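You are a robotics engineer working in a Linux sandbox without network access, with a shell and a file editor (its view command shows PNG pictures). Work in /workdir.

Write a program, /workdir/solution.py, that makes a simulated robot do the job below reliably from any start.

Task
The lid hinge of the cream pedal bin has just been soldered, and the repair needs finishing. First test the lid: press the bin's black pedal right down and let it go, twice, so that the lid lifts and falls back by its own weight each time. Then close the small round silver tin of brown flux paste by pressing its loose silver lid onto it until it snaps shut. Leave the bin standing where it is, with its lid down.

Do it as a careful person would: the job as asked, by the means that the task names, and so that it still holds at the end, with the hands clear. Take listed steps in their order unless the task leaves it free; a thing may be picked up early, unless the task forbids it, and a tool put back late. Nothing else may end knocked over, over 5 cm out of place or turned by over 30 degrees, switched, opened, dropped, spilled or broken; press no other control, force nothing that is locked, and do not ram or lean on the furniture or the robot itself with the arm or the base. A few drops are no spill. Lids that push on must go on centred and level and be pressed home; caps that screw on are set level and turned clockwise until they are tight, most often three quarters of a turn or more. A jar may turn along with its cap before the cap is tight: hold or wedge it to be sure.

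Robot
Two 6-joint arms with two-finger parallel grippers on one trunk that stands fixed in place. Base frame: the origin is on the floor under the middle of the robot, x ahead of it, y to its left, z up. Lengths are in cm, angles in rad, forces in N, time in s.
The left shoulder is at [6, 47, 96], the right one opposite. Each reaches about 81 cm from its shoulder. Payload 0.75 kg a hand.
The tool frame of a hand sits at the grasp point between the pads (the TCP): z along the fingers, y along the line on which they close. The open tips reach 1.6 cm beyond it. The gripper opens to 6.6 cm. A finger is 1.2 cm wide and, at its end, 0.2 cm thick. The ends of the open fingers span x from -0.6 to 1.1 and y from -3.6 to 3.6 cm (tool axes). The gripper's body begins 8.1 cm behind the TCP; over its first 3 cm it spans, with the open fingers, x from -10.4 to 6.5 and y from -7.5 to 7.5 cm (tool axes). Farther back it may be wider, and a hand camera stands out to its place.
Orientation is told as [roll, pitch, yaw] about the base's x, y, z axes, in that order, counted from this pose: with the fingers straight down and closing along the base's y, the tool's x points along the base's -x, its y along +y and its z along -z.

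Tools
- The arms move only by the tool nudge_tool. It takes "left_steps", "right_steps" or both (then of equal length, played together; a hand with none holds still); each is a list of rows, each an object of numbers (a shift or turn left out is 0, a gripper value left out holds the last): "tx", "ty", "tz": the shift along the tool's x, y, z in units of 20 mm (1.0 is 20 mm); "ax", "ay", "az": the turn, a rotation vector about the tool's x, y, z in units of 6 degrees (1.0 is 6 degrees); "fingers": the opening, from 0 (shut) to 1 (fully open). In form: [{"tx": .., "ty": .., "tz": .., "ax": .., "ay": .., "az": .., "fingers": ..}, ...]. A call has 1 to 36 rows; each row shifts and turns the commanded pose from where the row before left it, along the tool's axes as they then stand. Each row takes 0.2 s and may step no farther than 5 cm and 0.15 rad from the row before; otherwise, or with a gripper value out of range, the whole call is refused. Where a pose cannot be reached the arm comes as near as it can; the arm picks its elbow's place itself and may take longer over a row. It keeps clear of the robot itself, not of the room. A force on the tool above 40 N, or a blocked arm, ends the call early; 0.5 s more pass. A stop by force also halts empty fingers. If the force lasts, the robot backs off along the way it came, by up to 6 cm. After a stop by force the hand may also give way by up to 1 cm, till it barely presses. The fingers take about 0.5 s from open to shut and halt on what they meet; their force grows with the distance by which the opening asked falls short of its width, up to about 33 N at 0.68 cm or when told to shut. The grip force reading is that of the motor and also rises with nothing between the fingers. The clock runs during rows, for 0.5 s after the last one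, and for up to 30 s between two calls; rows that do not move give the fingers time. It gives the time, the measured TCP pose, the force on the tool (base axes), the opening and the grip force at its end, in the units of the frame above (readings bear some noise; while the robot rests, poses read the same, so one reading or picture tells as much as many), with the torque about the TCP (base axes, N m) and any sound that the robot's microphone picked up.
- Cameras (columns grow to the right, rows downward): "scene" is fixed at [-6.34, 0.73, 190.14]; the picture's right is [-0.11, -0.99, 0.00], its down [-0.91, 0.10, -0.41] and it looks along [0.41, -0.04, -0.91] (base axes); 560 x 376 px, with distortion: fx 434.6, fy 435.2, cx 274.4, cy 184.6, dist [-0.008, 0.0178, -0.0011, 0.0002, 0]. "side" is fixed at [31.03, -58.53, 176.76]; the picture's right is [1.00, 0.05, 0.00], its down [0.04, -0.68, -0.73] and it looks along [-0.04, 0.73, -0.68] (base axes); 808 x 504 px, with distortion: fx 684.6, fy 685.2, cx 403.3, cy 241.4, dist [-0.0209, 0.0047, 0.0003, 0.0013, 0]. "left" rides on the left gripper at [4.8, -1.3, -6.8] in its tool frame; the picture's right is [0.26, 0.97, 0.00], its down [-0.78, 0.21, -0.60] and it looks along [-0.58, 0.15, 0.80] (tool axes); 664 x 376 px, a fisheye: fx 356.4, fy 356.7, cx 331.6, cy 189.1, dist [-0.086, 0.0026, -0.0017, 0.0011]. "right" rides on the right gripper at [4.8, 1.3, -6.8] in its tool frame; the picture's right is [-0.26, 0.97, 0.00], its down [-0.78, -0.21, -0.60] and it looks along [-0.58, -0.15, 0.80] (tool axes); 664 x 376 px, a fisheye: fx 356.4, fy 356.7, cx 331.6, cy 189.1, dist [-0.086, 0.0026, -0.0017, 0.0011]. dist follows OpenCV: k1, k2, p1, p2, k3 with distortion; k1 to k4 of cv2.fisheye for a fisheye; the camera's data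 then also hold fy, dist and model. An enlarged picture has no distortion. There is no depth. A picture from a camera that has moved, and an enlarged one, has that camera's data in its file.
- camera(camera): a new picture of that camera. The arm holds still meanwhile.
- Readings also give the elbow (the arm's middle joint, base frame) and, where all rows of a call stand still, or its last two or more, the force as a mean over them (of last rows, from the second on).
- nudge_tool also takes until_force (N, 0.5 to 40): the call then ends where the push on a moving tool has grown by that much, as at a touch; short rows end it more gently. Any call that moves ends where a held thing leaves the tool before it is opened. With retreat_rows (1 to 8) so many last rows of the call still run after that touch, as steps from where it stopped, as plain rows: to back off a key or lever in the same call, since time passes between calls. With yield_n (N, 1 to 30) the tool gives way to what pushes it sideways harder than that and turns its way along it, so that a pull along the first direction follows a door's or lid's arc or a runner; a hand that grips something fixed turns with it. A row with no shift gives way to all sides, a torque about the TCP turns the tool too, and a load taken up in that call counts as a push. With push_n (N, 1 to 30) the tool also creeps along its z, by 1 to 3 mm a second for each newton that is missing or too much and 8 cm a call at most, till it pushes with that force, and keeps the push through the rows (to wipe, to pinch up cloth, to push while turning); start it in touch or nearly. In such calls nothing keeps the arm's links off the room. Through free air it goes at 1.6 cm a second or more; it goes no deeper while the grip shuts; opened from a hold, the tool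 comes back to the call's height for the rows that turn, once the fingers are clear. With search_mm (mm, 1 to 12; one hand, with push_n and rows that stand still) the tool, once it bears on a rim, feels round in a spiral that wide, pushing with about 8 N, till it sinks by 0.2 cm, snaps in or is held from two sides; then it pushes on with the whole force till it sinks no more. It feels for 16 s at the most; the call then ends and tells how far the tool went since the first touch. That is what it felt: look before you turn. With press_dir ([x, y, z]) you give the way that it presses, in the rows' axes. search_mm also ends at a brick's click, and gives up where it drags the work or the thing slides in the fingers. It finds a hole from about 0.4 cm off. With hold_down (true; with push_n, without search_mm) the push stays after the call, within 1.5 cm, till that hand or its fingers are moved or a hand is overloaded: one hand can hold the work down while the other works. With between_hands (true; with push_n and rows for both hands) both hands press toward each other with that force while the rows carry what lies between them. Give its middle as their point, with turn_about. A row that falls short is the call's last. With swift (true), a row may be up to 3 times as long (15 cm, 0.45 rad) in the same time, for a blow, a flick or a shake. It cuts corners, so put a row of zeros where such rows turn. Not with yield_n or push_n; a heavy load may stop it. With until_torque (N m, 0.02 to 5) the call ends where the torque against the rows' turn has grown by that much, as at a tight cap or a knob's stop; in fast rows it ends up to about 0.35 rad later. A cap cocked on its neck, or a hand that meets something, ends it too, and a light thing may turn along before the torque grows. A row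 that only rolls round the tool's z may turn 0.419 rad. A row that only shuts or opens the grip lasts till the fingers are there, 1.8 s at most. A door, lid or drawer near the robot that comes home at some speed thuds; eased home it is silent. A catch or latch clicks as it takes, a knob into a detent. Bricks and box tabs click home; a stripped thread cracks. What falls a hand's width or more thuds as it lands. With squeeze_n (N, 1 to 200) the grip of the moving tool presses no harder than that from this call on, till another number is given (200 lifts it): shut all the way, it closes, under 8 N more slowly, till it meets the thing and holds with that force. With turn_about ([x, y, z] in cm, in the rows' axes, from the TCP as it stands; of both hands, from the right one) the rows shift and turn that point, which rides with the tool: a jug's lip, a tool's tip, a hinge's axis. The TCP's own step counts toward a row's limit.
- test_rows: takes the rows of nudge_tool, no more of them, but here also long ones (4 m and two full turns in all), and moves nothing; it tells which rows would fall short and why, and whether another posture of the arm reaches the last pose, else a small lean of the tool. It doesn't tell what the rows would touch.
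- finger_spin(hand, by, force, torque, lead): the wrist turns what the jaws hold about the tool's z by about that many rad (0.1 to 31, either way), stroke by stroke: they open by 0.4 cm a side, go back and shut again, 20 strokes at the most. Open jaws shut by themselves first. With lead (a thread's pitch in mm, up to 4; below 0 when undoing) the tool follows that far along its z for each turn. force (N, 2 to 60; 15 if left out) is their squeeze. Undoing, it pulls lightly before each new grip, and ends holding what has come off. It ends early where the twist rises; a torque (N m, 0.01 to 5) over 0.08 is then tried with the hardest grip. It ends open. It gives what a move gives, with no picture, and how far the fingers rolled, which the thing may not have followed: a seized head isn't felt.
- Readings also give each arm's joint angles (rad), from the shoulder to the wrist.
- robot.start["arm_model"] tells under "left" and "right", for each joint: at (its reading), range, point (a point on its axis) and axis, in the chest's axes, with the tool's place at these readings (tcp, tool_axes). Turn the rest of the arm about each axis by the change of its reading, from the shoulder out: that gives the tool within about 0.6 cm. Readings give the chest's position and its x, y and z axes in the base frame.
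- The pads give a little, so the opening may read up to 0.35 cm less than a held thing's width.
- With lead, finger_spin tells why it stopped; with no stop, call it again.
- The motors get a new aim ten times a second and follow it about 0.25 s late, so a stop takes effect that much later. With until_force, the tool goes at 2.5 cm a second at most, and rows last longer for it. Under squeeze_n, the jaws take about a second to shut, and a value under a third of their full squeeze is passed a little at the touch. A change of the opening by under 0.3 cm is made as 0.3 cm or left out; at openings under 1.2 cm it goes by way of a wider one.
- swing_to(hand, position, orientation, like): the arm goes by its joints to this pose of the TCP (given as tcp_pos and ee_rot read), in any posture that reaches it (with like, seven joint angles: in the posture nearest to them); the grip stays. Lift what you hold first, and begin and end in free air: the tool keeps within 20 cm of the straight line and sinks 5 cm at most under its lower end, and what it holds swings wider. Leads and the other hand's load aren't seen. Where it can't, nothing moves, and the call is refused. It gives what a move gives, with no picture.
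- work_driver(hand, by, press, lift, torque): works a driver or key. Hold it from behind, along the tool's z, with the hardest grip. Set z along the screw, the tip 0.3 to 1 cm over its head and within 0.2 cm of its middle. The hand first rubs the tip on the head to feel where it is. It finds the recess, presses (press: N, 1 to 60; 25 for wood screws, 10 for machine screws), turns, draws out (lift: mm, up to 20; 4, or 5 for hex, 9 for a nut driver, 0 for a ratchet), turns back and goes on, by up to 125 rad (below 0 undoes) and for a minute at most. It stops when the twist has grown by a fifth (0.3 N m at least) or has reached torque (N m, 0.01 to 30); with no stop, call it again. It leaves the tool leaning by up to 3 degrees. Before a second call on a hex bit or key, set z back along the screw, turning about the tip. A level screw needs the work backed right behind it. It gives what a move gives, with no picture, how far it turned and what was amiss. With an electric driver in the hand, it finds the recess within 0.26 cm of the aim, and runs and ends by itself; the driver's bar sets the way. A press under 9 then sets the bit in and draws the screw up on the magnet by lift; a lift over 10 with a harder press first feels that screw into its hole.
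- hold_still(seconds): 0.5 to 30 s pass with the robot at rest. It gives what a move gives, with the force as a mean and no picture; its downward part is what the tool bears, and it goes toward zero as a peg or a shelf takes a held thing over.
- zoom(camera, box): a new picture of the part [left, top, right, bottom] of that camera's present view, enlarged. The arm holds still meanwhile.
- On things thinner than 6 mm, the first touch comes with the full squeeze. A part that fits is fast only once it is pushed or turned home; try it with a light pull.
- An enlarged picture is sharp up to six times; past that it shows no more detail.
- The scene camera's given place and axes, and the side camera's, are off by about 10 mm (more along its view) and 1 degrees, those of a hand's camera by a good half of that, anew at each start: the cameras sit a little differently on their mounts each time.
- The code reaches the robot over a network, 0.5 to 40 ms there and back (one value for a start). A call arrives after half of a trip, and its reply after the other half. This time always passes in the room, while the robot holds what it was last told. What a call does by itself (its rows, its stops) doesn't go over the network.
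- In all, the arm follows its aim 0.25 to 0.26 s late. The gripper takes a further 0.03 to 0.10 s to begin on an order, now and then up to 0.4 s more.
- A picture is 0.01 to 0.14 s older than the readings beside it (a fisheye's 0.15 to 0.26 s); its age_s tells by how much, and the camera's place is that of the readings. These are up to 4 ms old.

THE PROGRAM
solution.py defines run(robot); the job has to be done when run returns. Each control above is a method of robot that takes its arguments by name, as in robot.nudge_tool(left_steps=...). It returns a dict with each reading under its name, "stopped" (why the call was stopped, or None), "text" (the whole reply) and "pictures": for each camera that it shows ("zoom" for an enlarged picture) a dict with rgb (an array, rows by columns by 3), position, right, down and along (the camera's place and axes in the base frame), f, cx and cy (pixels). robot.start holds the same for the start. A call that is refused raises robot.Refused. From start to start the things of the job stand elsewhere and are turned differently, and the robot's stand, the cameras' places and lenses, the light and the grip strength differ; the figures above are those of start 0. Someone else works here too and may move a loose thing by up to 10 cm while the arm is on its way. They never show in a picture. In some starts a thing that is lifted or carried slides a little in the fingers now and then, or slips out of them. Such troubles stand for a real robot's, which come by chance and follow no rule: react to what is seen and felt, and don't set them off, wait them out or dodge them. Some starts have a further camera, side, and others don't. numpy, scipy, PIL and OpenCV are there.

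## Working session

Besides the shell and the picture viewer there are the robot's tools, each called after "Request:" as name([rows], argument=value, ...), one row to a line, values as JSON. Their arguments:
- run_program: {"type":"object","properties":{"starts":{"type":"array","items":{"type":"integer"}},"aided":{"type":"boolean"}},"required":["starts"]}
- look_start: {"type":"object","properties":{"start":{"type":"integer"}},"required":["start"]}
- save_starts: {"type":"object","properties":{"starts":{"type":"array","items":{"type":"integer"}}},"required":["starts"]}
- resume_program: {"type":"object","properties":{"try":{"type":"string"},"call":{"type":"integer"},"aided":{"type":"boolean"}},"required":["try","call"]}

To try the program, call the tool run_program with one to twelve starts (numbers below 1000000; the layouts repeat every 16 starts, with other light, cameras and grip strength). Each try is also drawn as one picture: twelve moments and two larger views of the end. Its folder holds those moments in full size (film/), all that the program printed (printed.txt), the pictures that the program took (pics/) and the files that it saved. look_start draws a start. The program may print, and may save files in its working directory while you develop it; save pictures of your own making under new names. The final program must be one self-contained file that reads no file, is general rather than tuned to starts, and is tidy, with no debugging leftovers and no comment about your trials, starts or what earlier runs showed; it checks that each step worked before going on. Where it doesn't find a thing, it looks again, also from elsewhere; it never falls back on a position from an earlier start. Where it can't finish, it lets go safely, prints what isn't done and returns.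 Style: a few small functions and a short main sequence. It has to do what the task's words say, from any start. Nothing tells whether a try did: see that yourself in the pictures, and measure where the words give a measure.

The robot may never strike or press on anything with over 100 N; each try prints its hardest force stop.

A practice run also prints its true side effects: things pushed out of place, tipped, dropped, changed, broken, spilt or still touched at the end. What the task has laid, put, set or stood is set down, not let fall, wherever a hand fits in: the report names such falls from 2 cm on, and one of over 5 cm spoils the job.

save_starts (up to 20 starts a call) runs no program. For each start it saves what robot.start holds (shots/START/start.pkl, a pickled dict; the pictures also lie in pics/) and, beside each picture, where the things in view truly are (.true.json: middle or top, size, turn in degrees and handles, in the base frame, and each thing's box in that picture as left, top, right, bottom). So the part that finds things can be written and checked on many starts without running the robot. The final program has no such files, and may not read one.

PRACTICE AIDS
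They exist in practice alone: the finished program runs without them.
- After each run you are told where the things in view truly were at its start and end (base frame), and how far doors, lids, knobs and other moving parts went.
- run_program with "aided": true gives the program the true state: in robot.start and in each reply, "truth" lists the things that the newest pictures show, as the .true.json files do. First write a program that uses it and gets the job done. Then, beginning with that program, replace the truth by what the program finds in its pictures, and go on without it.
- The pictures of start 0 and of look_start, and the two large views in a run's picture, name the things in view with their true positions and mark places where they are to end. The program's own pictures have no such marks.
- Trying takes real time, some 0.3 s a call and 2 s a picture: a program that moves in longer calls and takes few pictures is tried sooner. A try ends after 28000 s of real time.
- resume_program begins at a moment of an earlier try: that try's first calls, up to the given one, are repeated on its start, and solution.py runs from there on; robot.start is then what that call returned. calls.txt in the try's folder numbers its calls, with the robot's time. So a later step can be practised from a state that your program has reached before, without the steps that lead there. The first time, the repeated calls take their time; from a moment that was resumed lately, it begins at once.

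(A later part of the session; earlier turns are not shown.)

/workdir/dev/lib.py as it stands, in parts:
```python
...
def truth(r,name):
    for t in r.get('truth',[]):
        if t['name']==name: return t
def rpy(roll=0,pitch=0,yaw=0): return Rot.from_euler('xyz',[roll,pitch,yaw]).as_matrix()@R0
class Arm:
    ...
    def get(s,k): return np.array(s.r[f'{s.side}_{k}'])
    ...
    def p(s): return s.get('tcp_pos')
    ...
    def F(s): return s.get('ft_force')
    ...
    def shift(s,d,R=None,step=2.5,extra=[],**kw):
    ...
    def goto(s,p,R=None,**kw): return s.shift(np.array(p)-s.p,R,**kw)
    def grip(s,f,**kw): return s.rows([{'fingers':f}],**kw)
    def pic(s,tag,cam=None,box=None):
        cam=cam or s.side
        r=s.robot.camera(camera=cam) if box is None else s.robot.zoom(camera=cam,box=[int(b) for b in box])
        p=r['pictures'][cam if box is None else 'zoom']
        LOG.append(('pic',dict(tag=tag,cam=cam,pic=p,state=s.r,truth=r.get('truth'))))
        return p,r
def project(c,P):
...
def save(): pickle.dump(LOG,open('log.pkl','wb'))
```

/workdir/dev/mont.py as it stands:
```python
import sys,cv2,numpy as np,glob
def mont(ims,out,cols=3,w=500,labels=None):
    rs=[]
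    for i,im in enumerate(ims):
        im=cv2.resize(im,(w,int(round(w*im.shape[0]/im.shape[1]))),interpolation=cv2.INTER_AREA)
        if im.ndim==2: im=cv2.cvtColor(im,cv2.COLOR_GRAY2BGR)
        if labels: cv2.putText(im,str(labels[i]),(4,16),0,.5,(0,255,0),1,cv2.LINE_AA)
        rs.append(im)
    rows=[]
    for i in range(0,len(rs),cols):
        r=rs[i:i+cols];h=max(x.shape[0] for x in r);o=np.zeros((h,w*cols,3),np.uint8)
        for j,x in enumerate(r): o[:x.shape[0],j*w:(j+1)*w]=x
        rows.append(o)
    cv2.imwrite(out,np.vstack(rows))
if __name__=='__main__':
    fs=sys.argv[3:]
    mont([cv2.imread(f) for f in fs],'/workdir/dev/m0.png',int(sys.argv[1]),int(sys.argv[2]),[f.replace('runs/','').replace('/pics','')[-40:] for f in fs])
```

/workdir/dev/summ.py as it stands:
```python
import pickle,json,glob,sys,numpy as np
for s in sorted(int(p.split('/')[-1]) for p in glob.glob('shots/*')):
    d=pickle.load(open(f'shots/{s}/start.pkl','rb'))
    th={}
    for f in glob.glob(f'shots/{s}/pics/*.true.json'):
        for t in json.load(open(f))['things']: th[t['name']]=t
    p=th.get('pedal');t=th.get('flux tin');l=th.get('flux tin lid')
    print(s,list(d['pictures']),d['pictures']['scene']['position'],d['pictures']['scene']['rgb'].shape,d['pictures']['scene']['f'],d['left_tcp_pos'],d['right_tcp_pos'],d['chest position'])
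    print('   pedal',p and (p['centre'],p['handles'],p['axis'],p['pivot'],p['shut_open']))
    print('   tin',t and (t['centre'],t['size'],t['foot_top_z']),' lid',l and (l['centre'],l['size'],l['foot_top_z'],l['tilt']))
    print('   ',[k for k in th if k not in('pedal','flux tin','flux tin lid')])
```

View /workdir/dev/m0.png

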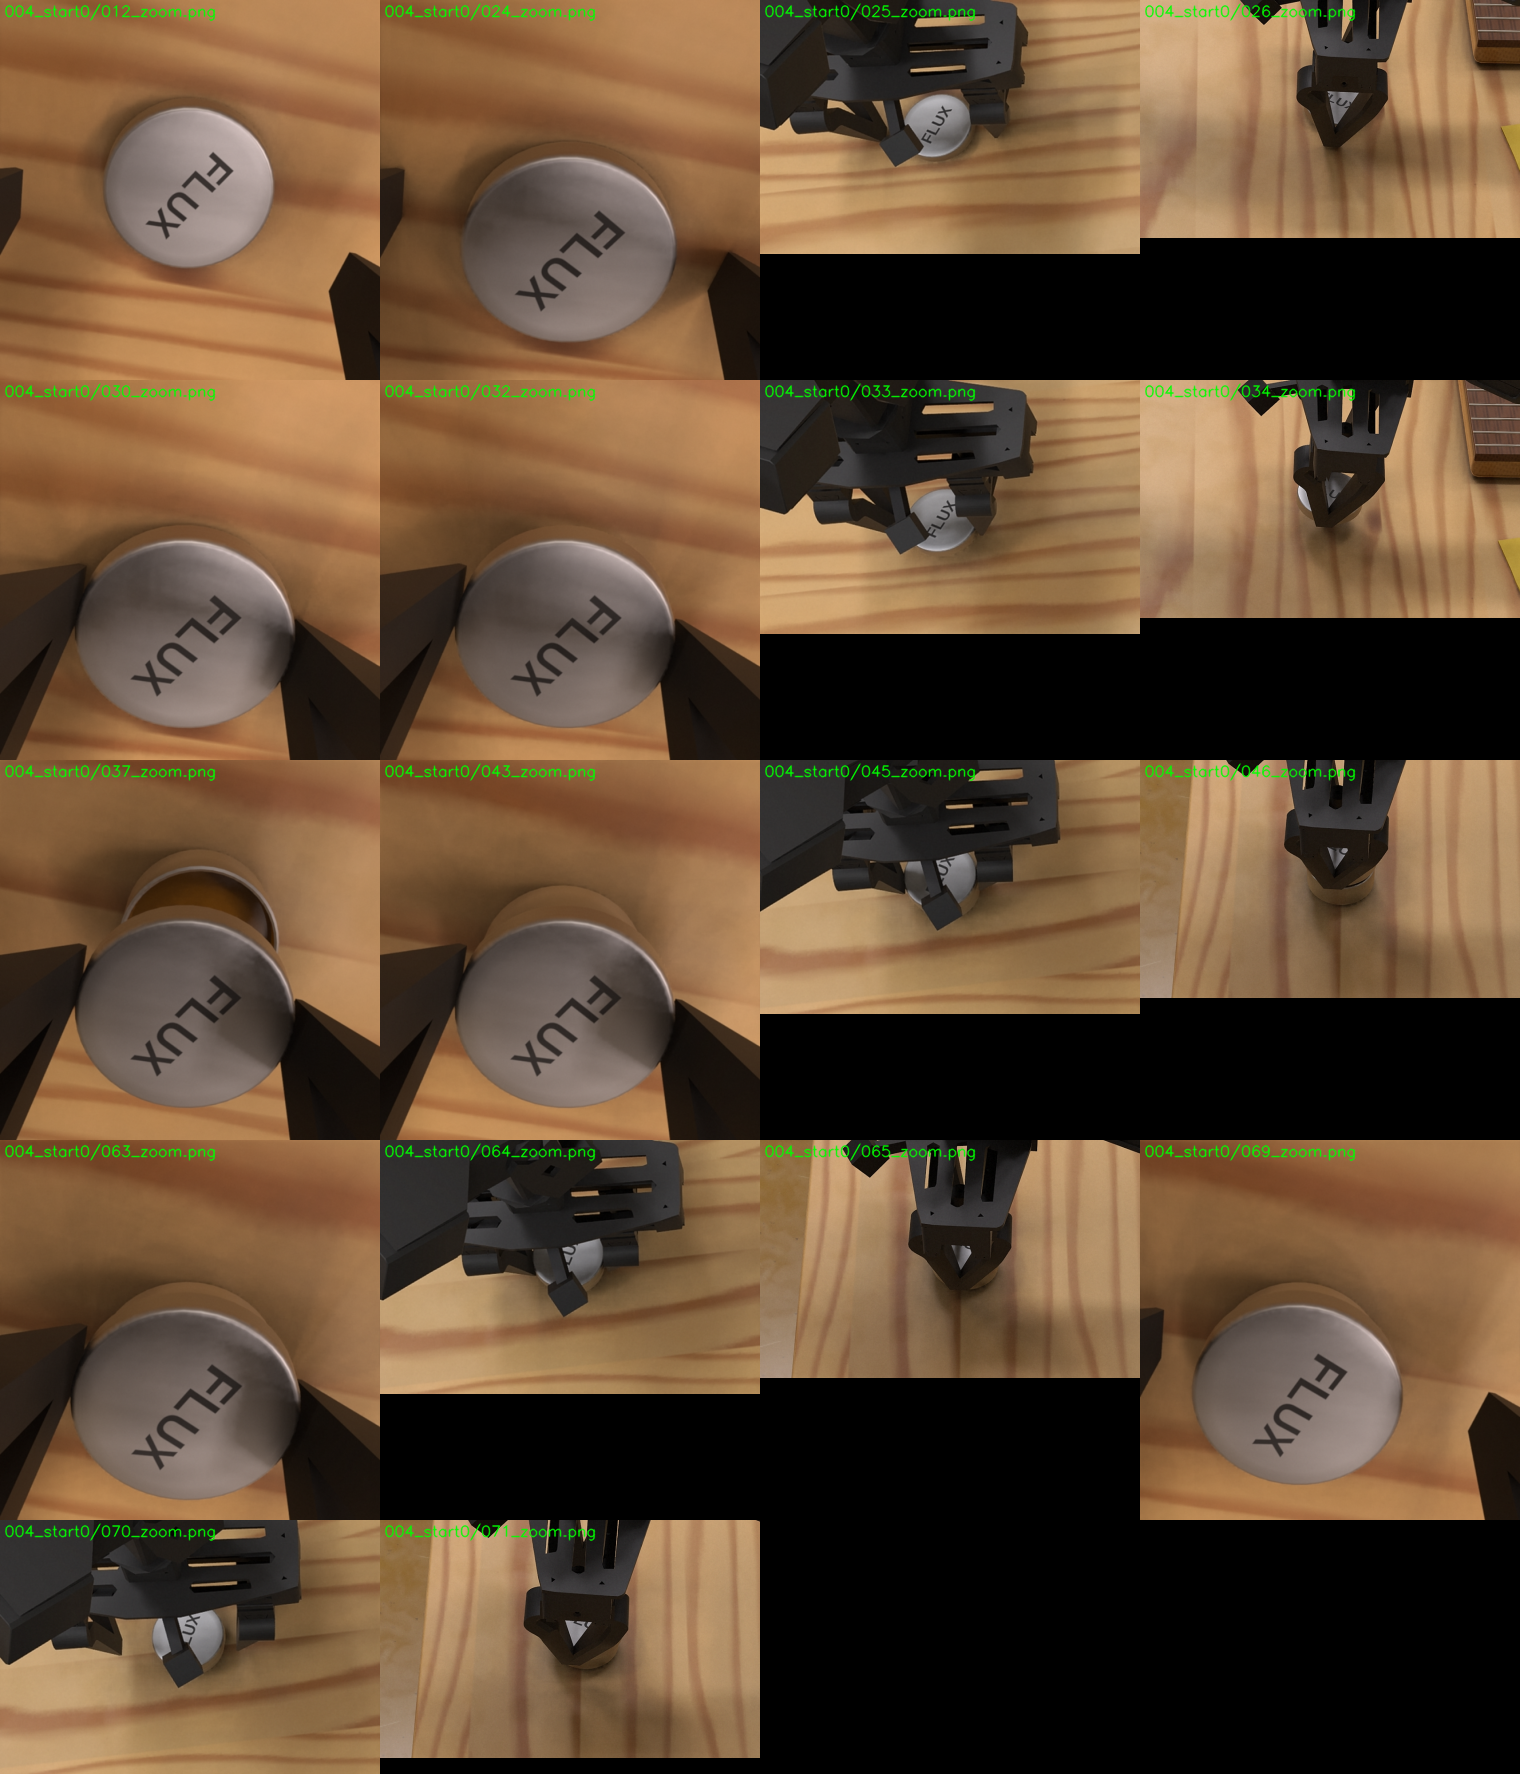

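Request:
save_starts(starts=[20,21,22,23,24,25,26,27,28,29,30,31,32,33,34,35,36,37,38,39])

```text
shots/20: start.pkl, pics/000_scene.true.json, pics/000_right.true.json, pics/000_left.true.json, pics/000_side.true.json
shots/21: start.pkl, pics/000_scene.true.json, pics/000_right.true.json, pics/000_left.true.json, pics/000_side.true.json
shots/22: start.pkl, pics/000_scene.true.json, pics/000_right.true.json, pics/000_left.true.json, pics/000_side.true.json
shots/23: start.pkl, pics/000_scene.true.json, pics/000_right.true.json, pics/000_left.true.json, pics/000_side.true.json
shots/24: start.pkl, pics/000_scene.true.json, pics/000_right.true.json, pics/000_left.true.json, pics/000_side.true.json
shots/25: start.pkl, pics/000_scene.true.json, pics/000_right.true.json, pics/000_left.true.json, pics/000_side.true.json
shots/26: start.pkl, pics/000_scene.true.json, pics/000_right.true.json, pics/000_left.true.json, pics/000_side.true.json
start 27: the simulator could not run this start; take another
shots/28: start.pkl, pics/000_scene.true.json, pics/000_right.true.json, pics/000_left.true.json, pics/000_side.true.json
shots/29: start.pkl, pics/000_scene.true.json, pics/000_right.true.json, pics/000_left.true.json, pics/000_side.true.json
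shots/30: start.pkl, pics/000_scene.true.json, pics/000_right.true.json, pics/000_left.true.json, pics/000_side.true.json
shots/31: start.pkl, pics/000_scene.true.json, pics/000_right.true.json, pics/000_left.true.json, pics/000_side.true.json
shots/32: start.pkl, pics/000_scene.true.json, pics/000_right.true.json, pics/000_left.true.json, pics/000_side.true.json
shots/33: start.pkl, pics/000_scene.true.json, pics/000_right.true.json, pics/000_left.true.json, pics/000_side.true.json
shots/34: start.pkl, pics/000_scene.true.json, pics/000_right.true.json, pics/000_left.true.json, pics/000_side.true.json
shots/35: start.pkl, pics/000_scene.true.json, pics/000_right.true.json, pics/000_left.true.json, pics/000_side.true.json
shots/36: start.pkl, pics/000_scene.true.json, pics/000_right.true.json, pics/000_left.true.json, pics/000_side.true.json
shots/37: start.pkl, pics/000_scene.true.json, pics/000_right.true.json, pics/000_left.true.json, pics/000_side.true.json
shots/38: start.pkl, pics/000_scene.true.json, pics/000_right.true.json, pics/000_left.true.json, pics/000_side.true.json
shots/39: start.pkl, pics/000_scene.true.json, pics/000_right.true.json, pics/000_left.true.json, pics/000_side.true.json
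```

```bash
cd /workdir && cat > dev/t1.py <<'E'
import sys; sys.path.insert(0,'dev')
from lib import *
from mont import mont
import json,glob,cv2
ims=[]
for s in range(40):
    d=pickle.load(open(f'shots/{s}/start.pkl','rb')); c=d['pictures']['left']
    out=[]
    for t in json.load(open(f'shots/{s}/pics/000_left.true.json'))['things']:
        if t['name'] in('flux tin','flux tin lid','potentiometer wiring jig'):
            b=np.array(t['box']); out.append((t['name'][-3:],(b[:2]+b[2:])/2-project(c,t['centre'])))
    im=c['rgb'][...,::-1].copy()
    for f in glob.glob(f'shots/{s}/pics/*.true.json'):
      for t in json.load(open(f))['things']:
        if t['name'] in('flux tin','flux tin lid'):
            a=np.linspace(0,6.3,40); r=t['size'][1]/2
            P=np.c_[t['centre'][0]+r*np.cos(a),t['centre'][1]+r*np.sin(a),0*a+t['foot_top_z'][1]]
            cv2.polylines(im,[np.int32(project(c,P))],True,(0,255,0))
    R=rpy(*d['left_ee_rot'])
    for y in(-3.3,3.3): cv2.circle(im,tuple(np.int32(project(c,d['left_tcp_pos']+R@[0,y,1.6]))),3,(0,0,255),-1)
    ims.append(im[:250,50:550])
    if s<12: print(s,out)
    if 'side' not in d['pictures']: print(s,'no side')
mont(ims[:20],'dev/m0.png',4,400,list(range(20)))
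E
python3 dev/t1.py; python3 dev/summ.py | grep -A0 pedal\ \( | sort | uniq -c
```

```text
0 [('tin', array([-2.35,  7.24])), ('lid', array([ 0.45, -5.47])), ('jig', array([  8.14, -15.24]))]
1 [('tin', array([-16.62,   1.68])), ('lid', array([-7.69, -2.43])), ('jig', array([  0.49, -13.47]))]
2 [('tin', array([ -9.16, -11.42])), ('lid', array([-10.87, -12.12])), ('jig', array([-10.62, -17.73]))]
3 [('tin', array([5.88, 3.61])), ('lid', array([0.92, 5.13])), ('jig', array([-1.5 , -2.12]))]
4 [('tin', array([-19.08,   1.54])), ('lid', array([-15.96,  -5.03])), ('jig', array([ -4.16, -11.27]))]
5 [('tin', array([-19.39,  -9.77])), ('lid', array([-14.2 , -14.13])), ('jig', array([ -3.75, -18.13]))]
6 [('tin', array([18.78,  5.19])), ('lid', array([19.26,  3.73])), ('jig', array([21.92,  0.51]))]
7 [('tin', array([ 2.28, -1.43])), ('lid', array([-10.41,  -2.93])), ('jig', array([-13.68,  -9.08]))]
8 [('tin', array([ -1.09, -10.13])), ('lid', array([ -0.65, -13.57]))]
9 [('tin', array([-39.01,   9.77])), ('lid', array([-32.19, -13.07])), ('jig', array([-10.59,  -8.16]))]
10 [('tin', array([-6.43,  5.68])), ('lid', array([-5.45,  5.72])), ('jig', array([-5.6 , -1.76]))]
11 [('tin', array([ -4.65, -35.05])), ('lid', array([  0.17, -37.12])), ('jig', array([  1.63, -37.68]))]
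     12    pedal ([45.5, -3.1, 94.0], [[45.2, -3.0, 94.5]], [-0.26, -0.97, 0.0], [69.2, -9.5, 93.7], [0.0, 6.0])
      8    pedal ([45.5, -8.1, 94.0], [[45.2, -8.0, 94.5]], [-0.26, -0.97, 0.0], [69.2, -14.5, 93.7], [0.0, 6.0])
     10    pedal ([45.5, 1.9, 94.0], [[45.2, 2.0, 94.5]], [-0.26, -0.97, 0.0], [69.2, -4.5, 93.7], [0.0, 6.0])
      1    pedal ([45.8, -4.1, 94.0], [[45.5, -4.0, 94.5]], [-0.22, -0.98, 0.0], [69.7, -9.5, 93.7], [0.0, 6.0])
      1    pedal ([46.0, -4.8, 94.0], [[45.7, -4.7, 94.5]], [-0.19, -0.98, 0.0], [70.0, -9.5, 93.7], [0.0, 6.0])
      4    pedal ([50.5, -3.1, 94.0], [[50.2, -3.0, 94.5]], [-0.26, -0.97, 0.0], [74.2, -9.5, 93.7], [0.0, 6.0])
      1    pedal ([50.5, -8.1, 94.0], [[50.2, -8.0, 94.5]], [-0.26, -0.97, 0.0], [74.2, -14.5, 93.7], [0.0, 6.0])
      1    pedal ([50.5, -8.1, 94.0], [[50.2, -8.1, 94.5]], [-0.26, -0.97, 0.0], [74.2, -14.5, 93.7], [0.0, 6.0])
      1    pedal ([50.6, -8.4, 94.0], [[50.3, -8.3, 94.5]], [-0.25, -0.97, 0.0], [74.3, -14.5, 93.7], [0.0, 6.0])
     38 --Traceback (most recent call last):
  File "/workdir/dev/t1.py", line 11, in <module>
    b=np.array(t['box']); out.append((t['name'][-3:],(b[:2]+b[2:])/2-project(c,t['centre'])))
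               ~^^^^^^^
KeyError: 'box'
```

View /workdir/dev/m0.png

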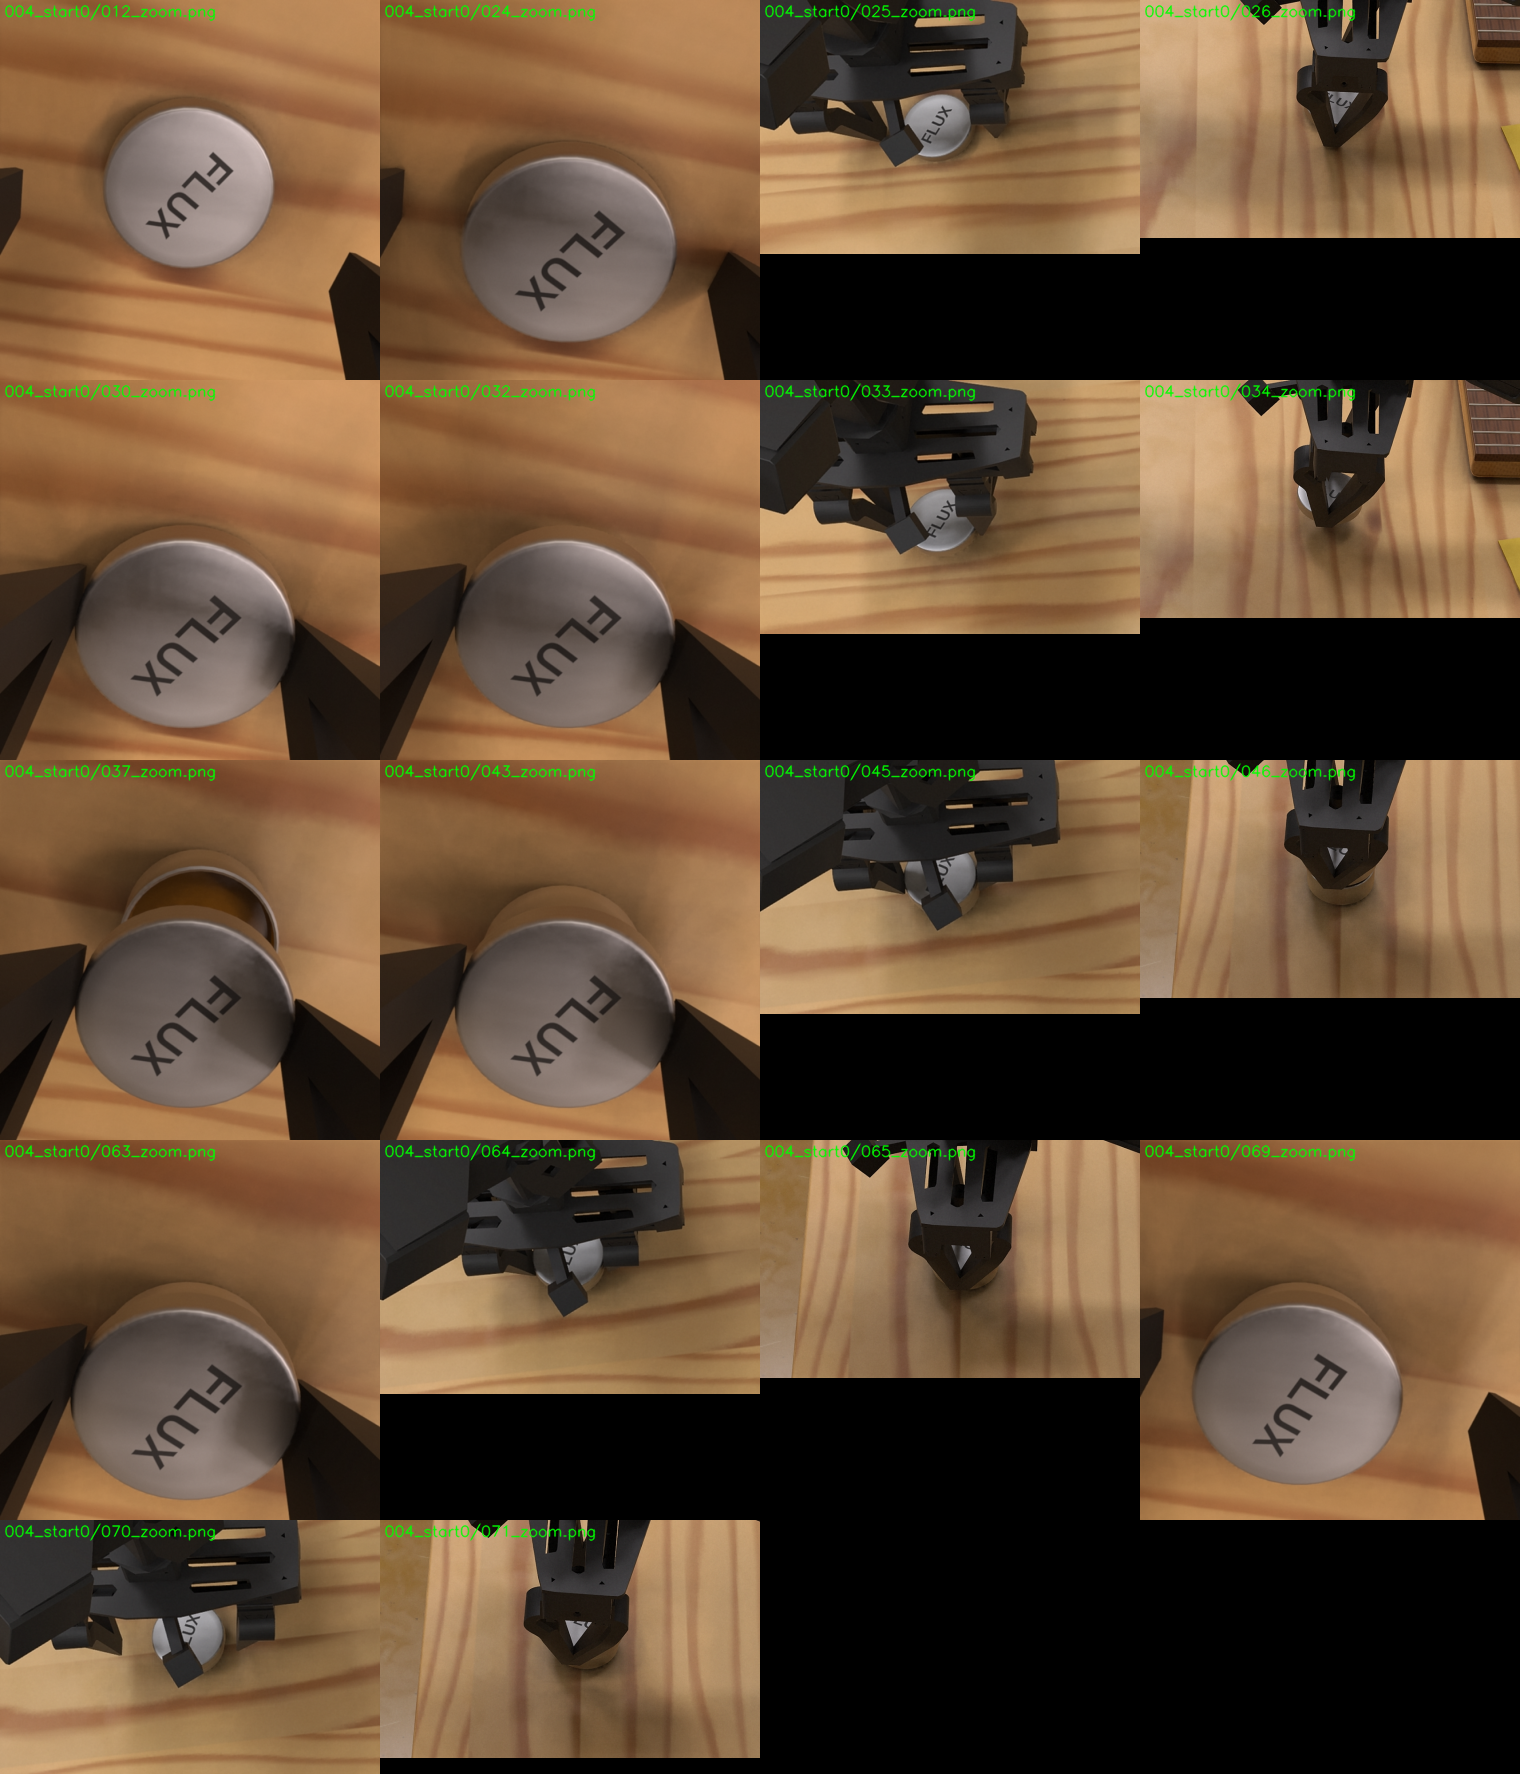

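```bash
cd /workdir && cat > solution.py <<'E'
import sys; sys.path.insert(0,'/workdir/dev')
from lib import *
def run(robot):
    try: go(robot,open('notes.txt','w',buffering=1))
    finally: save()
def go(robot,out):
    A={s:Arm(robot,s) for s in('left','right')}
    SH={'left':np.array([6,47,96.]),'right':np.array([6,-47,96.])}
    for s,a in A.items():
        if abs(a.p[1])<45: a.goto([30,SH[s][1],116],rpy())
    a.pic('parked','scene')
    ped=truth(a.r,'pedal'); c=np.array(ped['handles'][0]); n=c-ped['pivot']; n[2]=0; n/=np.linalg.norm(n)
    s=min(A,key=lambda s:np.linalg.norm(SH[s]-c)); a=A[s]
    sh=SH[s]-c; sh[2]=0; sh/=np.linalg.norm(sh)
    lean=n+sh*0.7; lean/=np.linalg.norm(lean); yaw=np.arctan2(-lean[1],-lean[0])
    for tilt,back,up in((15,14,14),(25,6,9),(28,5,5),(42,2,3)):
        R=rpy(0,-np.radians(tilt),yaw)
        for i in range(2): a.goto(c+lean*back+[0,0,up]-1.6*R[:,2],R)
        a.pic('pedal')
    a.grip(0); a.pic('pedalshut')
    a.goto(c+lean*14+[0,0,16],rpy(0,-.2,yaw)); a.grip(1); a.goto([30,SH[s][1],116],rpy())
    a=A['left']; a.shift([0,0,0])
    def T(n): return np.array(truth(a.r,n)['centre'])
    def show(t):
        l=truth(a.r,'flux tin lid'); b=truth(a.r,'flux tin')
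        print(t,a.r['time'],'tip',a.p+1.6*a.R[:,2],np.degrees(a.get('ee_rot')),'F',a.F,a.get('finger_gap'),a.get('finger_force'),l and (l['centre'],l['tilt']),b and (b['centre'],b['tilt']),a.r['stopped'],a.r.get('heard'),file=out)
    R=rpy(); box=[190,0,470,280]
    show('start')
    for name in('flux tin','flux tin lid'):
        for d in([-5,0,13],[-4,0,6],[0,0,4.5]):
            a.goto(T(name)+d,R); a.shift([0,0,0]); show(name); a.pic(name)
        a.pic(name,box=box)
    a.goto(T('flux tin lid')+[0,0,2.8],R)
    for i in range(12):
        z=a.p[2]; a.shift([0,0,-.3]); show('down')
        if a.F[2]>14 and z-a.p[2]<.1: break
    a.shift([0,0,.4]); show('ease'); a.pic('touch')
    a.grip(0); show('grip')
    a.shift([0,0,3.5]); show('lift')
    for d in([-6.5,0,2.6],[.8,0,2.6],[0,0,2.4]):
        for i in range(2): a.shift(T('flux tin')+d-T('flux tin lid'),R); show('align')
        a.pic('held'); a.pic('held',box=box)
    for z in(1.9,1.6): a.shift(T('flux tin')+[0,0,z]-T('flux tin lid')); show('align')
    for i in range(12):
        a.shift([0,0,-.2]); show('down')
        if a.F[2]>25 or a.r['stopped'] or a.r.get('heard'): break
    a.shift([0,0,.6]); show('ease')
    a.grip(1); show('open')
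    a.shift([0,0,3]); show('up'); a.pic('end')
    a.shift([-6,0,0]); a.shift([0,0,-1.5]);show('back'); a.pic('end')
E
```

```text
(no output)
```

Request:
run_program(starts=[1,2,3,5,6,9,11,14], aided=true)

```text
start 1: the program ran to its end; ended at 71 s after 85 calls; force stops 0; side effects: none; picture: runs/006_start1/film.png
truly, at the start (base frame, cm): pedal middle [45.5, -3.1, 94.0], turned to -0.0 degrees (shut 0.0, open 6.0); flux tin middle [28.4, 17.5, 90.8], turned 101.0 degrees; flux tin lid middle [41.0, 28.0, 90.4], turned -90.0 degrees; pedal bin middle [60.0, -7.0, 107.3], turned -105.0 degrees; white jig wire middle [59.9, 36.3, 92.0], turned to 12.0 degrees (shut -8.0, open 22.0); pedal bin lid middle [59.9, -7.0, 126.4], turned to -0.0 degrees (shut 0.0, open 94.0); potentiometer wiring jig middle [61.5, 40.0, 91.6], turned -81.0 degrees; loose guitar neck middle [52.4, 61.5, 91.2], turned -89.0 degrees; yellow polishing cloth middle [60.3, 20.7, 90.2], its own corners [[51.3, 26.6, 90.2], [54.3, 11.4, 90.3], [69.0, 15.3, 90.4], [66.3, 29.9, 90.3]], 97% lying open; spare machine head middle [68.6, 33.0, 91.7], turned -150.0 degrees; spare machine head middle [67.9, 48.5, 91.7], turned -70.0 degrees; spare machine head middle [70.7, 45.3, 91.7], turned 50.0 degrees
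truly, at the end (base frame, cm): pedal middle [45.5, -3.1, 94.0], turned to -0.0 degrees (shut 0.0, open 6.0); flux tin middle [28.5, 17.5, 90.8], turned 104.0 degrees; flux tin lid middle [28.5, 17.5, 91.6], turned -89.0 degrees; yellow polishing cloth middle [60.3, 20.7, 90.2], its own corners [[51.3, 26.6, 90.2], [54.3, 11.4, 90.3], [69.0, 15.3, 90.4], [66.3, 29.9, 90.3]], 97% lying open; white jig wire middle [59.9, 36.3, 92.0], turned to 12.0 degrees (shut -8.0, open 22.0); pedal bin middle [60.0, -7.0, 107.3], turned -105.0 degrees; potentiometer wiring jig middle [61.5, 40.0, 91.6], turned -81.0 degrees
truly, parts that move: pedal turns from 0 (shut) to 6 (open) degrees: -0 at the start, -0 to -0 on the way, -0 at the end; white jig wire turns from -8 (shut) to 22 (open) degrees: 12 at the start, 12 to 12 on the way, 12 at the end; pedal bin lid turns from 0 (shut) to 94 (open) degrees: -0 at the start, -0 to -0 on the way, -0 at the end; red pliers handle turns from 0 (shut) to 32 (open) degrees: -0 at the start, -0 to -0 on the way, -0 at the end

start 2: the program ran to its end; ended at 67 s after 86 calls; force stops 0; side effects: none; picture: runs/006_start2/film.png
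truly, at the start (base frame, cm): pedal middle [45.5, -8.1, 94.0], turned to -0.0 degrees (shut 0.0, open 6.0); flux tin middle [35.4, 12.5, 90.8], turned 47.0 degrees; flux tin lid middle [41.0, 23.0, 90.4], turned -90.0 degrees; white jig wire middle [59.9, 31.3, 92.0], turned to 12.0 degrees (shut -8.0, open 22.0); yellow polishing cloth middle [60.3, 15.7, 90.2], its own corners [[51.3, 21.6, 90.2], [54.2, 6.5, 90.3], [69.0, 10.3, 90.4], [66.3, 24.9, 90.3]], 97% lying open; potentiometer wiring jig middle [61.5, 35.0, 91.6], turned -81.0 degrees; loose guitar neck middle [52.4, 56.5, 91.2], turned -89.0 degrees; spare machine head middle [68.6, 28.0, 91.7], turned -150.0 degrees; spare machine head middle [67.9, 43.5, 91.7], turned -70.0 degrees; spare machine head middle [70.7, 40.3, 91.7], turned 50.0 degrees; felt wax dauber middle [73.0, 13.0, 93.1], turned -90.0 degrees
truly, at the end (base frame, cm): pedal middle [45.5, -8.1, 94.0], turned to -0.0 degrees (shut 0.0, open 6.0); flux tin middle [32.0, 19.3, 90.8], turned 41.0 degrees; flux tin lid middle [32.0, 19.3, 91.6], turned -90.0 degrees; yellow polishing cloth middle [60.3, 15.7, 90.2], its own corners [[51.3, 21.6, 90.2], [54.2, 6.5, 90.3], [69.0, 10.3, 90.4], [66.3, 24.9, 90.3]], 97% lying open; white jig wire middle [59.9, 31.3, 92.0], turned to 12.0 degrees (shut -8.0, open 22.0); potentiometer wiring jig middle [61.5, 35.0, 91.6], turned -81.0 degrees; loose guitar neck middle [52.4, 56.5, 91.2], turned -89.0 degrees; spare machine head middle [68.6, 28.0, 91.7], turned -150.0 degrees
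truly, parts that move: pedal turns from 0 (shut) to 6 (open) degrees: -0 at the start, -0 to -0 on the way, -0 at the end; white jig wire turns from -8 (shut) to 22 (open) degrees: 12 at the start, 12 to 12 on the way, 12 at the end; pedal bin lid turns from 0 (shut) to 94 (open) degrees: -0 at the start, -0 to -0 on the way, -0 at the end; red pliers handle turns from 0 (shut) to 32 (open) degrees: -0 at the start, -0 to -0 on the way, -0 at the end

start 3: the program ran to its end; ended at 68 s after 86 calls; force stops 0; side effects: none; picture: runs/006_start3/film.png
truly, at the start (base frame, cm): pedal middle [50.6, -8.4, 94.0], turned to -0.0 degrees (shut 0.0, open 6.0); flux tin middle [41.8, 7.8, 90.8], turned 98.0 degrees; flux tin lid middle [46.0, 23.0, 90.4], turned -90.0 degrees; white jig wire middle [64.9, 31.3, 92.0], turned to 12.0 degrees (shut -8.0, open 22.0); yellow polishing cloth middle [65.3, 15.7, 90.2], its own corners [[56.3, 21.6, 90.2], [59.2, 6.5, 90.3], [74.0, 10.3, 90.4], [71.3, 24.9, 90.3]], 97% lying open; potentiometer wiring jig middle [66.5, 35.0, 91.6], turned -81.0 degrees; loose guitar neck middle [57.4, 56.5, 91.2], turned -89.0 degrees; spare machine head middle [73.6, 28.0, 91.7], turned -150.0 degrees
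truly, at the end (base frame, cm): pedal middle [50.6, -8.4, 94.0], turned to -0.0 degrees (shut 0.0, open 6.0); flux tin middle [41.5, 7.8, 90.8], turned 98.0 degrees; flux tin lid middle [41.5, 7.8, 91.7], turned -92.0 degrees; yellow polishing cloth middle [65.3, 15.7, 90.2], its own corners [[56.3, 21.6, 90.2], [59.2, 6.5, 90.3], [74.0, 10.3, 90.4], [71.3, 24.9, 90.3]], 97% lying open; pedal bin middle [65.1, -12.1, 107.3], turned -104.0 degrees; white jig wire middle [64.9, 31.3, 92.0], turned to 12.0 degrees (shut -8.0, open 22.0); potentiometer wiring jig middle [66.5, 35.0, 91.6], turned -81.0 degrees; felt wax dauber middle [78.0, 13.0, 93.1], turned -90.0 degrees; spare machine head middle [73.6, 28.0, 91.7], turned -150.0 degrees
truly, parts that move: pedal turns from 0 (shut) to 6 (open) degrees: -0 at the start, -0 to -0 on the way, -0 at the end; white jig wire turns from -8 (shut) to 22 (open) degrees: 12 at the start, 12 to 12 on the way, 12 at the end; pedal bin lid turns from 0 (shut) to 94 (open) degrees: -0 at the start, -0 to -0 on the way, -0 at the end; red pliers handle turns from 0 (shut) to 32 (open) degrees: -0 at the start, -0 to -0 on the way, -0 at the end

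start 5: the program ran to its end; ended at 69 s after 86 calls; force stops 0; side effects: none; picture: runs/006_start5/film.png
truly, at the start (base frame, cm): pedal middle [45.5, -8.1, 94.0], turned to -0.0 degrees (shut 0.0, open 6.0); flux tin middle [34.6, 13.7, 90.8], turned 53.0 degrees; flux tin lid middle [41.0, 23.0, 90.4], turned -90.0 degrees; pedal bin middle [60.0, -12.0, 107.3], turned -105.0 degrees; pedal bin lid middle [59.9, -12.0, 126.4], turned to -0.0 degrees (shut 0.0, open 94.0); white jig wire middle [59.9, 31.3, 92.0], turned to 12.0 degrees (shut -8.0, open 22.0); yellow polishing cloth middle [60.3, 15.7, 90.2], its own corners [[51.3, 21.6, 90.2], [54.2, 6.5, 90.3], [69.0, 10.3, 90.4], [66.3, 24.9, 90.3]], 97% lying open; potentiometer wiring jig middle [61.5, 35.0, 91.6], turned -81.0 degrees
truly, at the end (base frame, cm): pedal middle [45.5, -8.1, 94.0], turned to -0.0 degrees (shut 0.0, open 6.0); flux tin middle [34.7, 13.7, 90.8], turned 53.0 degrees; flux tin lid middle [34.7, 13.7, 91.6], turned -89.0 degrees; yellow polishing cloth middle [60.3, 15.7, 90.2], its own corners [[51.3, 21.6, 90.2], [54.2, 6.5, 90.3], [69.0, 10.3, 90.4], [66.3, 24.9, 90.3]], 97% lying open; white jig wire middle [59.9, 31.3, 92.0], turned to 12.0 degrees (shut -8.0, open 22.0); potentiometer wiring jig middle [61.5, 35.0, 91.6], turned -81.0 degrees; pedal bin middle [60.0, -12.0, 107.3], turned -105.0 degrees; spare machine head middle [68.6, 28.0, 91.7], turned -150.0 degrees; felt wax dauber middle [73.0, 13.0, 93.1], turned -90.0 degrees
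truly, parts that move: pedal turns from 0 (shut) to 6 (open) degrees: -0 at the start, -0 to -0 on the way, -0 at the end; pedal bin lid turns from 0 (shut) to 94 (open) degrees: -0 at the start, -0 to -0 on the way, -0 at the end; white jig wire turns from -8 (shut) to 22 (open) degrees: 12 at the start, 12 to 12 on the way, 12 at the end; red pliers handle turns from 0 (shut) to 32 (open) degrees: -0 at the start, -0 to -0 on the way, -0 at the end

start 6: the program ran to its end; ended at 66 s after 86 calls; force stops 0; side effects: none; picture: runs/006_start6/film.png
truly, at the start (base frame, cm): pedal middle [45.5, 1.9, 94.0], turned to -0.0 degrees (shut 0.0, open 6.0); flux tin middle [47.7, 23.2, 90.8], turned 52.0 degrees; flux tin lid middle [41.0, 33.0, 90.4], turned -90.0 degrees; yellow polishing cloth middle [60.3, 25.7, 90.2], its own corners [[51.3, 31.6, 90.2], [54.2, 16.5, 90.3], [69.0, 20.3, 90.4], [66.3, 34.9, 90.3]], 97% lying open; potentiometer wiring jig middle [61.5, 45.0, 91.6], turned -81.0 degrees
truly, at the end (base frame, cm): pedal middle [45.5, 1.9, 94.0], turned to -0.0 degrees (shut 0.0, open 6.0); flux tin middle [47.7, 23.2, 90.8], turned 52.0 degrees; flux tin lid middle [48.0, 23.0, 91.8], turned -91.0 degrees; yellow polishing cloth middle [60.3, 25.7, 90.2], its own corners [[51.3, 31.6, 90.2], [54.2, 16.5, 90.3], [69.0, 20.3, 90.4], [66.3, 34.9, 90.3]], 97% lying open; potentiometer wiring jig middle [61.5, 45.0, 91.6], turned -81.0 degrees; felt wax dauber middle [73.0, 23.0, 93.1], turned -90.0 degrees; pedal bin middle [60.0, -2.0, 107.3], turned -105.0 degrees; spare machine head middle [68.6, 38.0, 91.7], turned -150.0 degrees; spare control knob middle [80.0, 27.0, 90.8], turned -90.0 degrees; red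 pliers handle middle [74.1, 44.5, 90.5], turned to -0.0 degrees (shut 0.0, open 32.0); spare machine head middle [70.7, 50.3, 91.7], turned 50.0 degrees; spare control knob middle [80.0, 35.0, 90.8], turned -90.0 degrees; spare control knob middle [81.2, 31.0, 90.8], turned -90.0 degrees; red pliers middle [75.7, 45.0, 90.5], turned -98.0 degrees; spare machine head middle [67.9, 53.5, 91.7], turned -70.0 degrees; loose guitar neck middle [52.4, 66.5, 91.2], turned -89.0 degrees
truly, parts that move: pedal turns from 0 (shut) to 6 (open) degrees: -0 at the start, -0 to -0 on the way, -0 at the end; pedal bin lid turns from 0 (shut) to 94 (open) degrees: -0 at the start, -0 to -0 on the way, -0 at the end; white jig wire turns from -8 (shut) to 22 (open) degrees: 12 at the start, 12 to 12 on the way, 12 at the end; red pliers handle turns from 0 (shut) to 32 (open) degrees: -0 at the start, -0 to -0 on the way, -0 at the end

start 9: the program ran to its end; ended at 65 s after 85 calls; force stops 0; side effects: none; picture: runs/006_start9/film.png
truly, at the start (base frame, cm): pedal middle [50.5, -3.1, 94.0], turned to -0.0 degrees (shut 0.0, open 6.0); flux tin middle [38.5, 21.4, 90.8], turned -163.0 degrees; flux tin lid middle [46.0, 28.0, 90.4], turned -90.0 degrees; white jig wire middle [64.9, 36.3, 92.0], turned to 12.0 degrees (shut -8.0, open 22.0); loose guitar neck middle [57.4, 61.5, 91.2], turned -89.0 degrees; potentiometer wiring jig middle [66.5, 40.0, 91.6], turned -81.0 degrees; yellow polishing cloth middle [65.3, 20.7, 90.2], its own corners [[56.3, 26.6, 90.2], [59.2, 11.5, 90.3], [74.0, 15.3, 90.4], [71.3, 29.9, 90.3]], 97% lying open; spare machine head middle [72.9, 48.5, 91.7], turned -70.0 degrees; spare machine head middle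 [73.6, 33.0, 91.7], turned -150.0 degrees; spare machine head middle [75.7, 45.3, 91.7], turned 50.0 degrees; red pliers handle middle [79.1, 39.5, 90.5], turned to -0.0 degrees (shut 0.0, open 32.0)
truly, at the end (base frame, cm): pedal middle [50.5, -3.1, 94.0], turned to -0.0 degrees (shut 0.0, open 6.0); flux tin middle [38.5, 21.3, 90.8], turned -163.0 degrees; flux tin lid middle [38.5, 21.3, 91.7], turned -89.0 degrees; yellow polishing cloth middle [65.3, 20.7, 90.2], its own corners [[56.3, 26.6, 90.2], [59.2, 11.5, 90.3], [74.0, 15.3, 90.4], [71.3, 29.9, 90.3]], 97% lying open; white jig wire middle [64.9, 36.3, 92.0], turned to 12.0 degrees (shut -8.0, open 22.0); potentiometer wiring jig middle [66.5, 40.0, 91.6], turned -81.0 degrees; spare machine head middle [73.6, 33.0, 91.7], turned -150.0 degrees; pedal bin middle [65.0, -7.0, 107.3], turned -105.0 degrees; loose guitar neck middle [57.4, 61.5, 91.2], turned -89.0 degrees; felt wax dauber middle [78.0, 18.0, 93.1], turned -90.0 degrees
truly, parts that move: pedal turns from 0 (shut) to 6 (open) degrees: -0 at the start, -0 to -0 on the way, -0 at the end; white jig wire turns from -8 (shut) to 22 (open) degrees: 12 at the start, 12 to 12 on the way, 12 at the end; red pliers handle turns from 0 (shut) to 32 (open) degrees: -0 at the start, -0 to -0 on the way, -0 at the end; pedal bin lid turns from 0 (shut) to 94 (open) degrees: -0 at the start, -0 to -0 on the way, -0 at the end

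start 11: the program ran to its end; ended at 65 s after 86 calls; force stops 0; side effects: none; picture: runs/006_start11/film.png
truly, at the start (base frame, cm): pedal middle [45.5, -3.1, 94.0], turned to -0.0 degrees (shut 0.0, open 6.0); flux tin middle [46.4, 17.1, 90.8], turned 150.0 degrees; flux tin lid middle [41.0, 28.0, 90.4], turned -90.0 degrees; white jig wire middle [59.9, 36.3, 92.0], turned to 12.0 degrees (shut -8.0, open 22.0); potentiometer wiring jig middle [61.5, 40.0, 91.6], turned -81.0 degrees; yellow polishing cloth middle [60.3, 20.7, 90.2], its own corners [[51.3, 26.6, 90.2], [54.2, 11.5, 90.3], [69.0, 15.3, 90.4], [66.3, 29.9, 90.3]], 97% lying open; loose guitar neck middle [52.4, 61.5, 91.2], turned -89.0 degrees; spare machine head middle [68.6, 33.0, 91.7], turned -150.0 degrees; spare machine head middle [67.9, 48.5, 91.7], turned -70.0 degrees; spare machine head middle [70.7, 45.3, 91.7], turned 50.0 degrees; red pliers handle middle [74.1, 39.5, 90.5], turned to -0.0 degrees (shut 0.0, open 32.0); felt wax dauber middle [73.0, 18.0, 93.1], turned -90.0 degrees; red pliers middle [75.7, 40.0, 90.5], turned -98.0 degrees
truly, at the end (base frame, cm): pedal middle [45.5, -3.1, 94.0], turned to -0.0 degrees (shut 0.0, open 6.0); flux tin middle [44.4, 21.9, 90.8], turned 143.0 degrees; flux tin lid middle [44.4, 21.9, 91.6], turned -90.0 degrees; yellow polishing cloth middle [60.3, 20.7, 90.2], its own corners [[51.3, 26.6, 90.2], [54.2, 11.5, 90.3], [69.0, 15.3, 90.4], [66.3, 29.9, 90.3]], 97% lying open; white jig wire middle [59.9, 36.3, 92.0], turned to 12.0 degrees (shut -8.0, open 22.0); potentiometer wiring jig middle [61.5, 40.0, 91.6], turned -81.0 degrees; spare machine head middle [68.6, 33.0, 91.7], turned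 -150.0 degrees; felt wax dauber middle [73.0, 18.0, 93.1], turned -90.0 degrees; pedal bin middle [60.0, -7.0, 107.3], turned -105.0 degrees; loose guitar neck middle [52.4, 61.5, 91.2], turned -89.0 degrees; spare machine head middle [70.7, 45.3, 91.7], turned 50.0 degrees; red pliers handle middle [74.1, 39.5, 90.5], turned to -0.0 degrees (shut 0.0, open 32.0); spare machine head middle [67.9, 48.5, 91.7], turned -70.0 degrees; red pliers middle [75.7, 40.0, 90.5], turned -98.0 degrees; spare control knob middle [80.0, 22.0, 90.8], turned -90.0 degrees; spare control knob middle [80.0, 30.0, 90.8], turned -90.0 degrees
truly, parts that move: pedal turns from 0 (shut) to 6 (open) degrees: -0 at the start, -0 to -0 on the way, -0 at the end; white jig wire turns from -8 (shut) to 22 (open) degrees: 12 at the start, 12 to 12 on the way, 12 at the end; red pliers handle turns from 0 (shut) to 32 (open) degrees: -0 at the start, -0 to -0 on the way, -0 at the end; pedal bin lid turns from 0 (shut) to 94 (open) degrees: -0 at the start, -0 to -0 on the way, -0 at the end

start 14: the program ran to its end; ended at 71 s after 86 calls; force stops 0; side effects: none; picture: runs/006_start14/film.png
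truly, at the start (base frame, cm): pedal middle [45.5, -8.1, 94.0], turned to -0.0 degrees (shut 0.0, open 6.0); flux tin middle [31.7, 11.9, 90.8], turned 46.0 degrees; flux tin lid middle [41.0, 23.0, 90.4], turned -90.0 degrees; white jig wire middle [59.9, 31.3, 92.0], turned to 12.0 degrees (shut -8.0, open 22.0); pedal bin middle [60.0, -12.0, 107.3], turned -105.0 degrees; pedal bin lid middle [59.9, -12.0, 126.4], turned to -0.0 degrees (shut 0.0, open 94.0); potentiometer wiring jig middle [61.5, 35.0, 91.6], turned -81.0 degrees; yellow polishing cloth middle [60.3, 15.7, 90.2], its own corners [[51.3, 21.6, 90.2], [54.2, 6.5, 90.3], [69.0, 10.3, 90.4], [66.3, 24.9, 90.3]], 97% lying open; loose guitar neck middle [52.4, 56.5, 91.2], turned -89.0 degrees; spare machine head middle [68.6, 28.0, 91.7], turned -150.0 degrees; spare machine head middle [67.9, 43.5, 91.7], turned -70.0 degrees
truly, at the end (base frame, cm): pedal middle [45.5, -8.1, 94.0], turned to -0.0 degrees (shut 0.0, open 6.0); flux tin middle [31.7, 11.8, 90.8], turned 46.0 degrees; flux tin lid middle [31.7, 11.8, 91.6], turned -104.0 degrees; yellow polishing cloth middle [60.3, 15.7, 90.2], its own corners [[51.3, 21.6, 90.2], [54.2, 6.5, 90.3], [69.0, 10.3, 90.4], [66.3, 24.9, 90.3]], 97% lying open; white jig wire middle [59.9, 31.3, 92.0], turned to 12.0 degrees (shut -8.0, open 22.0); pedal bin middle [60.0, -12.0, 107.3], turned -105.0 degrees; potentiometer wiring jig middle [61.5, 35.0, 91.6], turned -81.0 degrees
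truly, parts that move: pedal turns from 0 (shut) to 6 (open) degrees: -0 at the start, -0 to -0 on the way, -0 at the end; white jig wire turns from -8 (shut) to 22 (open) degrees: 12 at the start, 12 to 12 on the way, 12 at the end; pedal bin lid turns from 0 (shut) to 94 (open) degrees: -0 at the start, -0 to -0 on the way, -0 at the end; red pliers handle turns from 0 (shut) to 32 (open) degrees: -0 at the start, -0 to -0 on the way, -0 at the end
```

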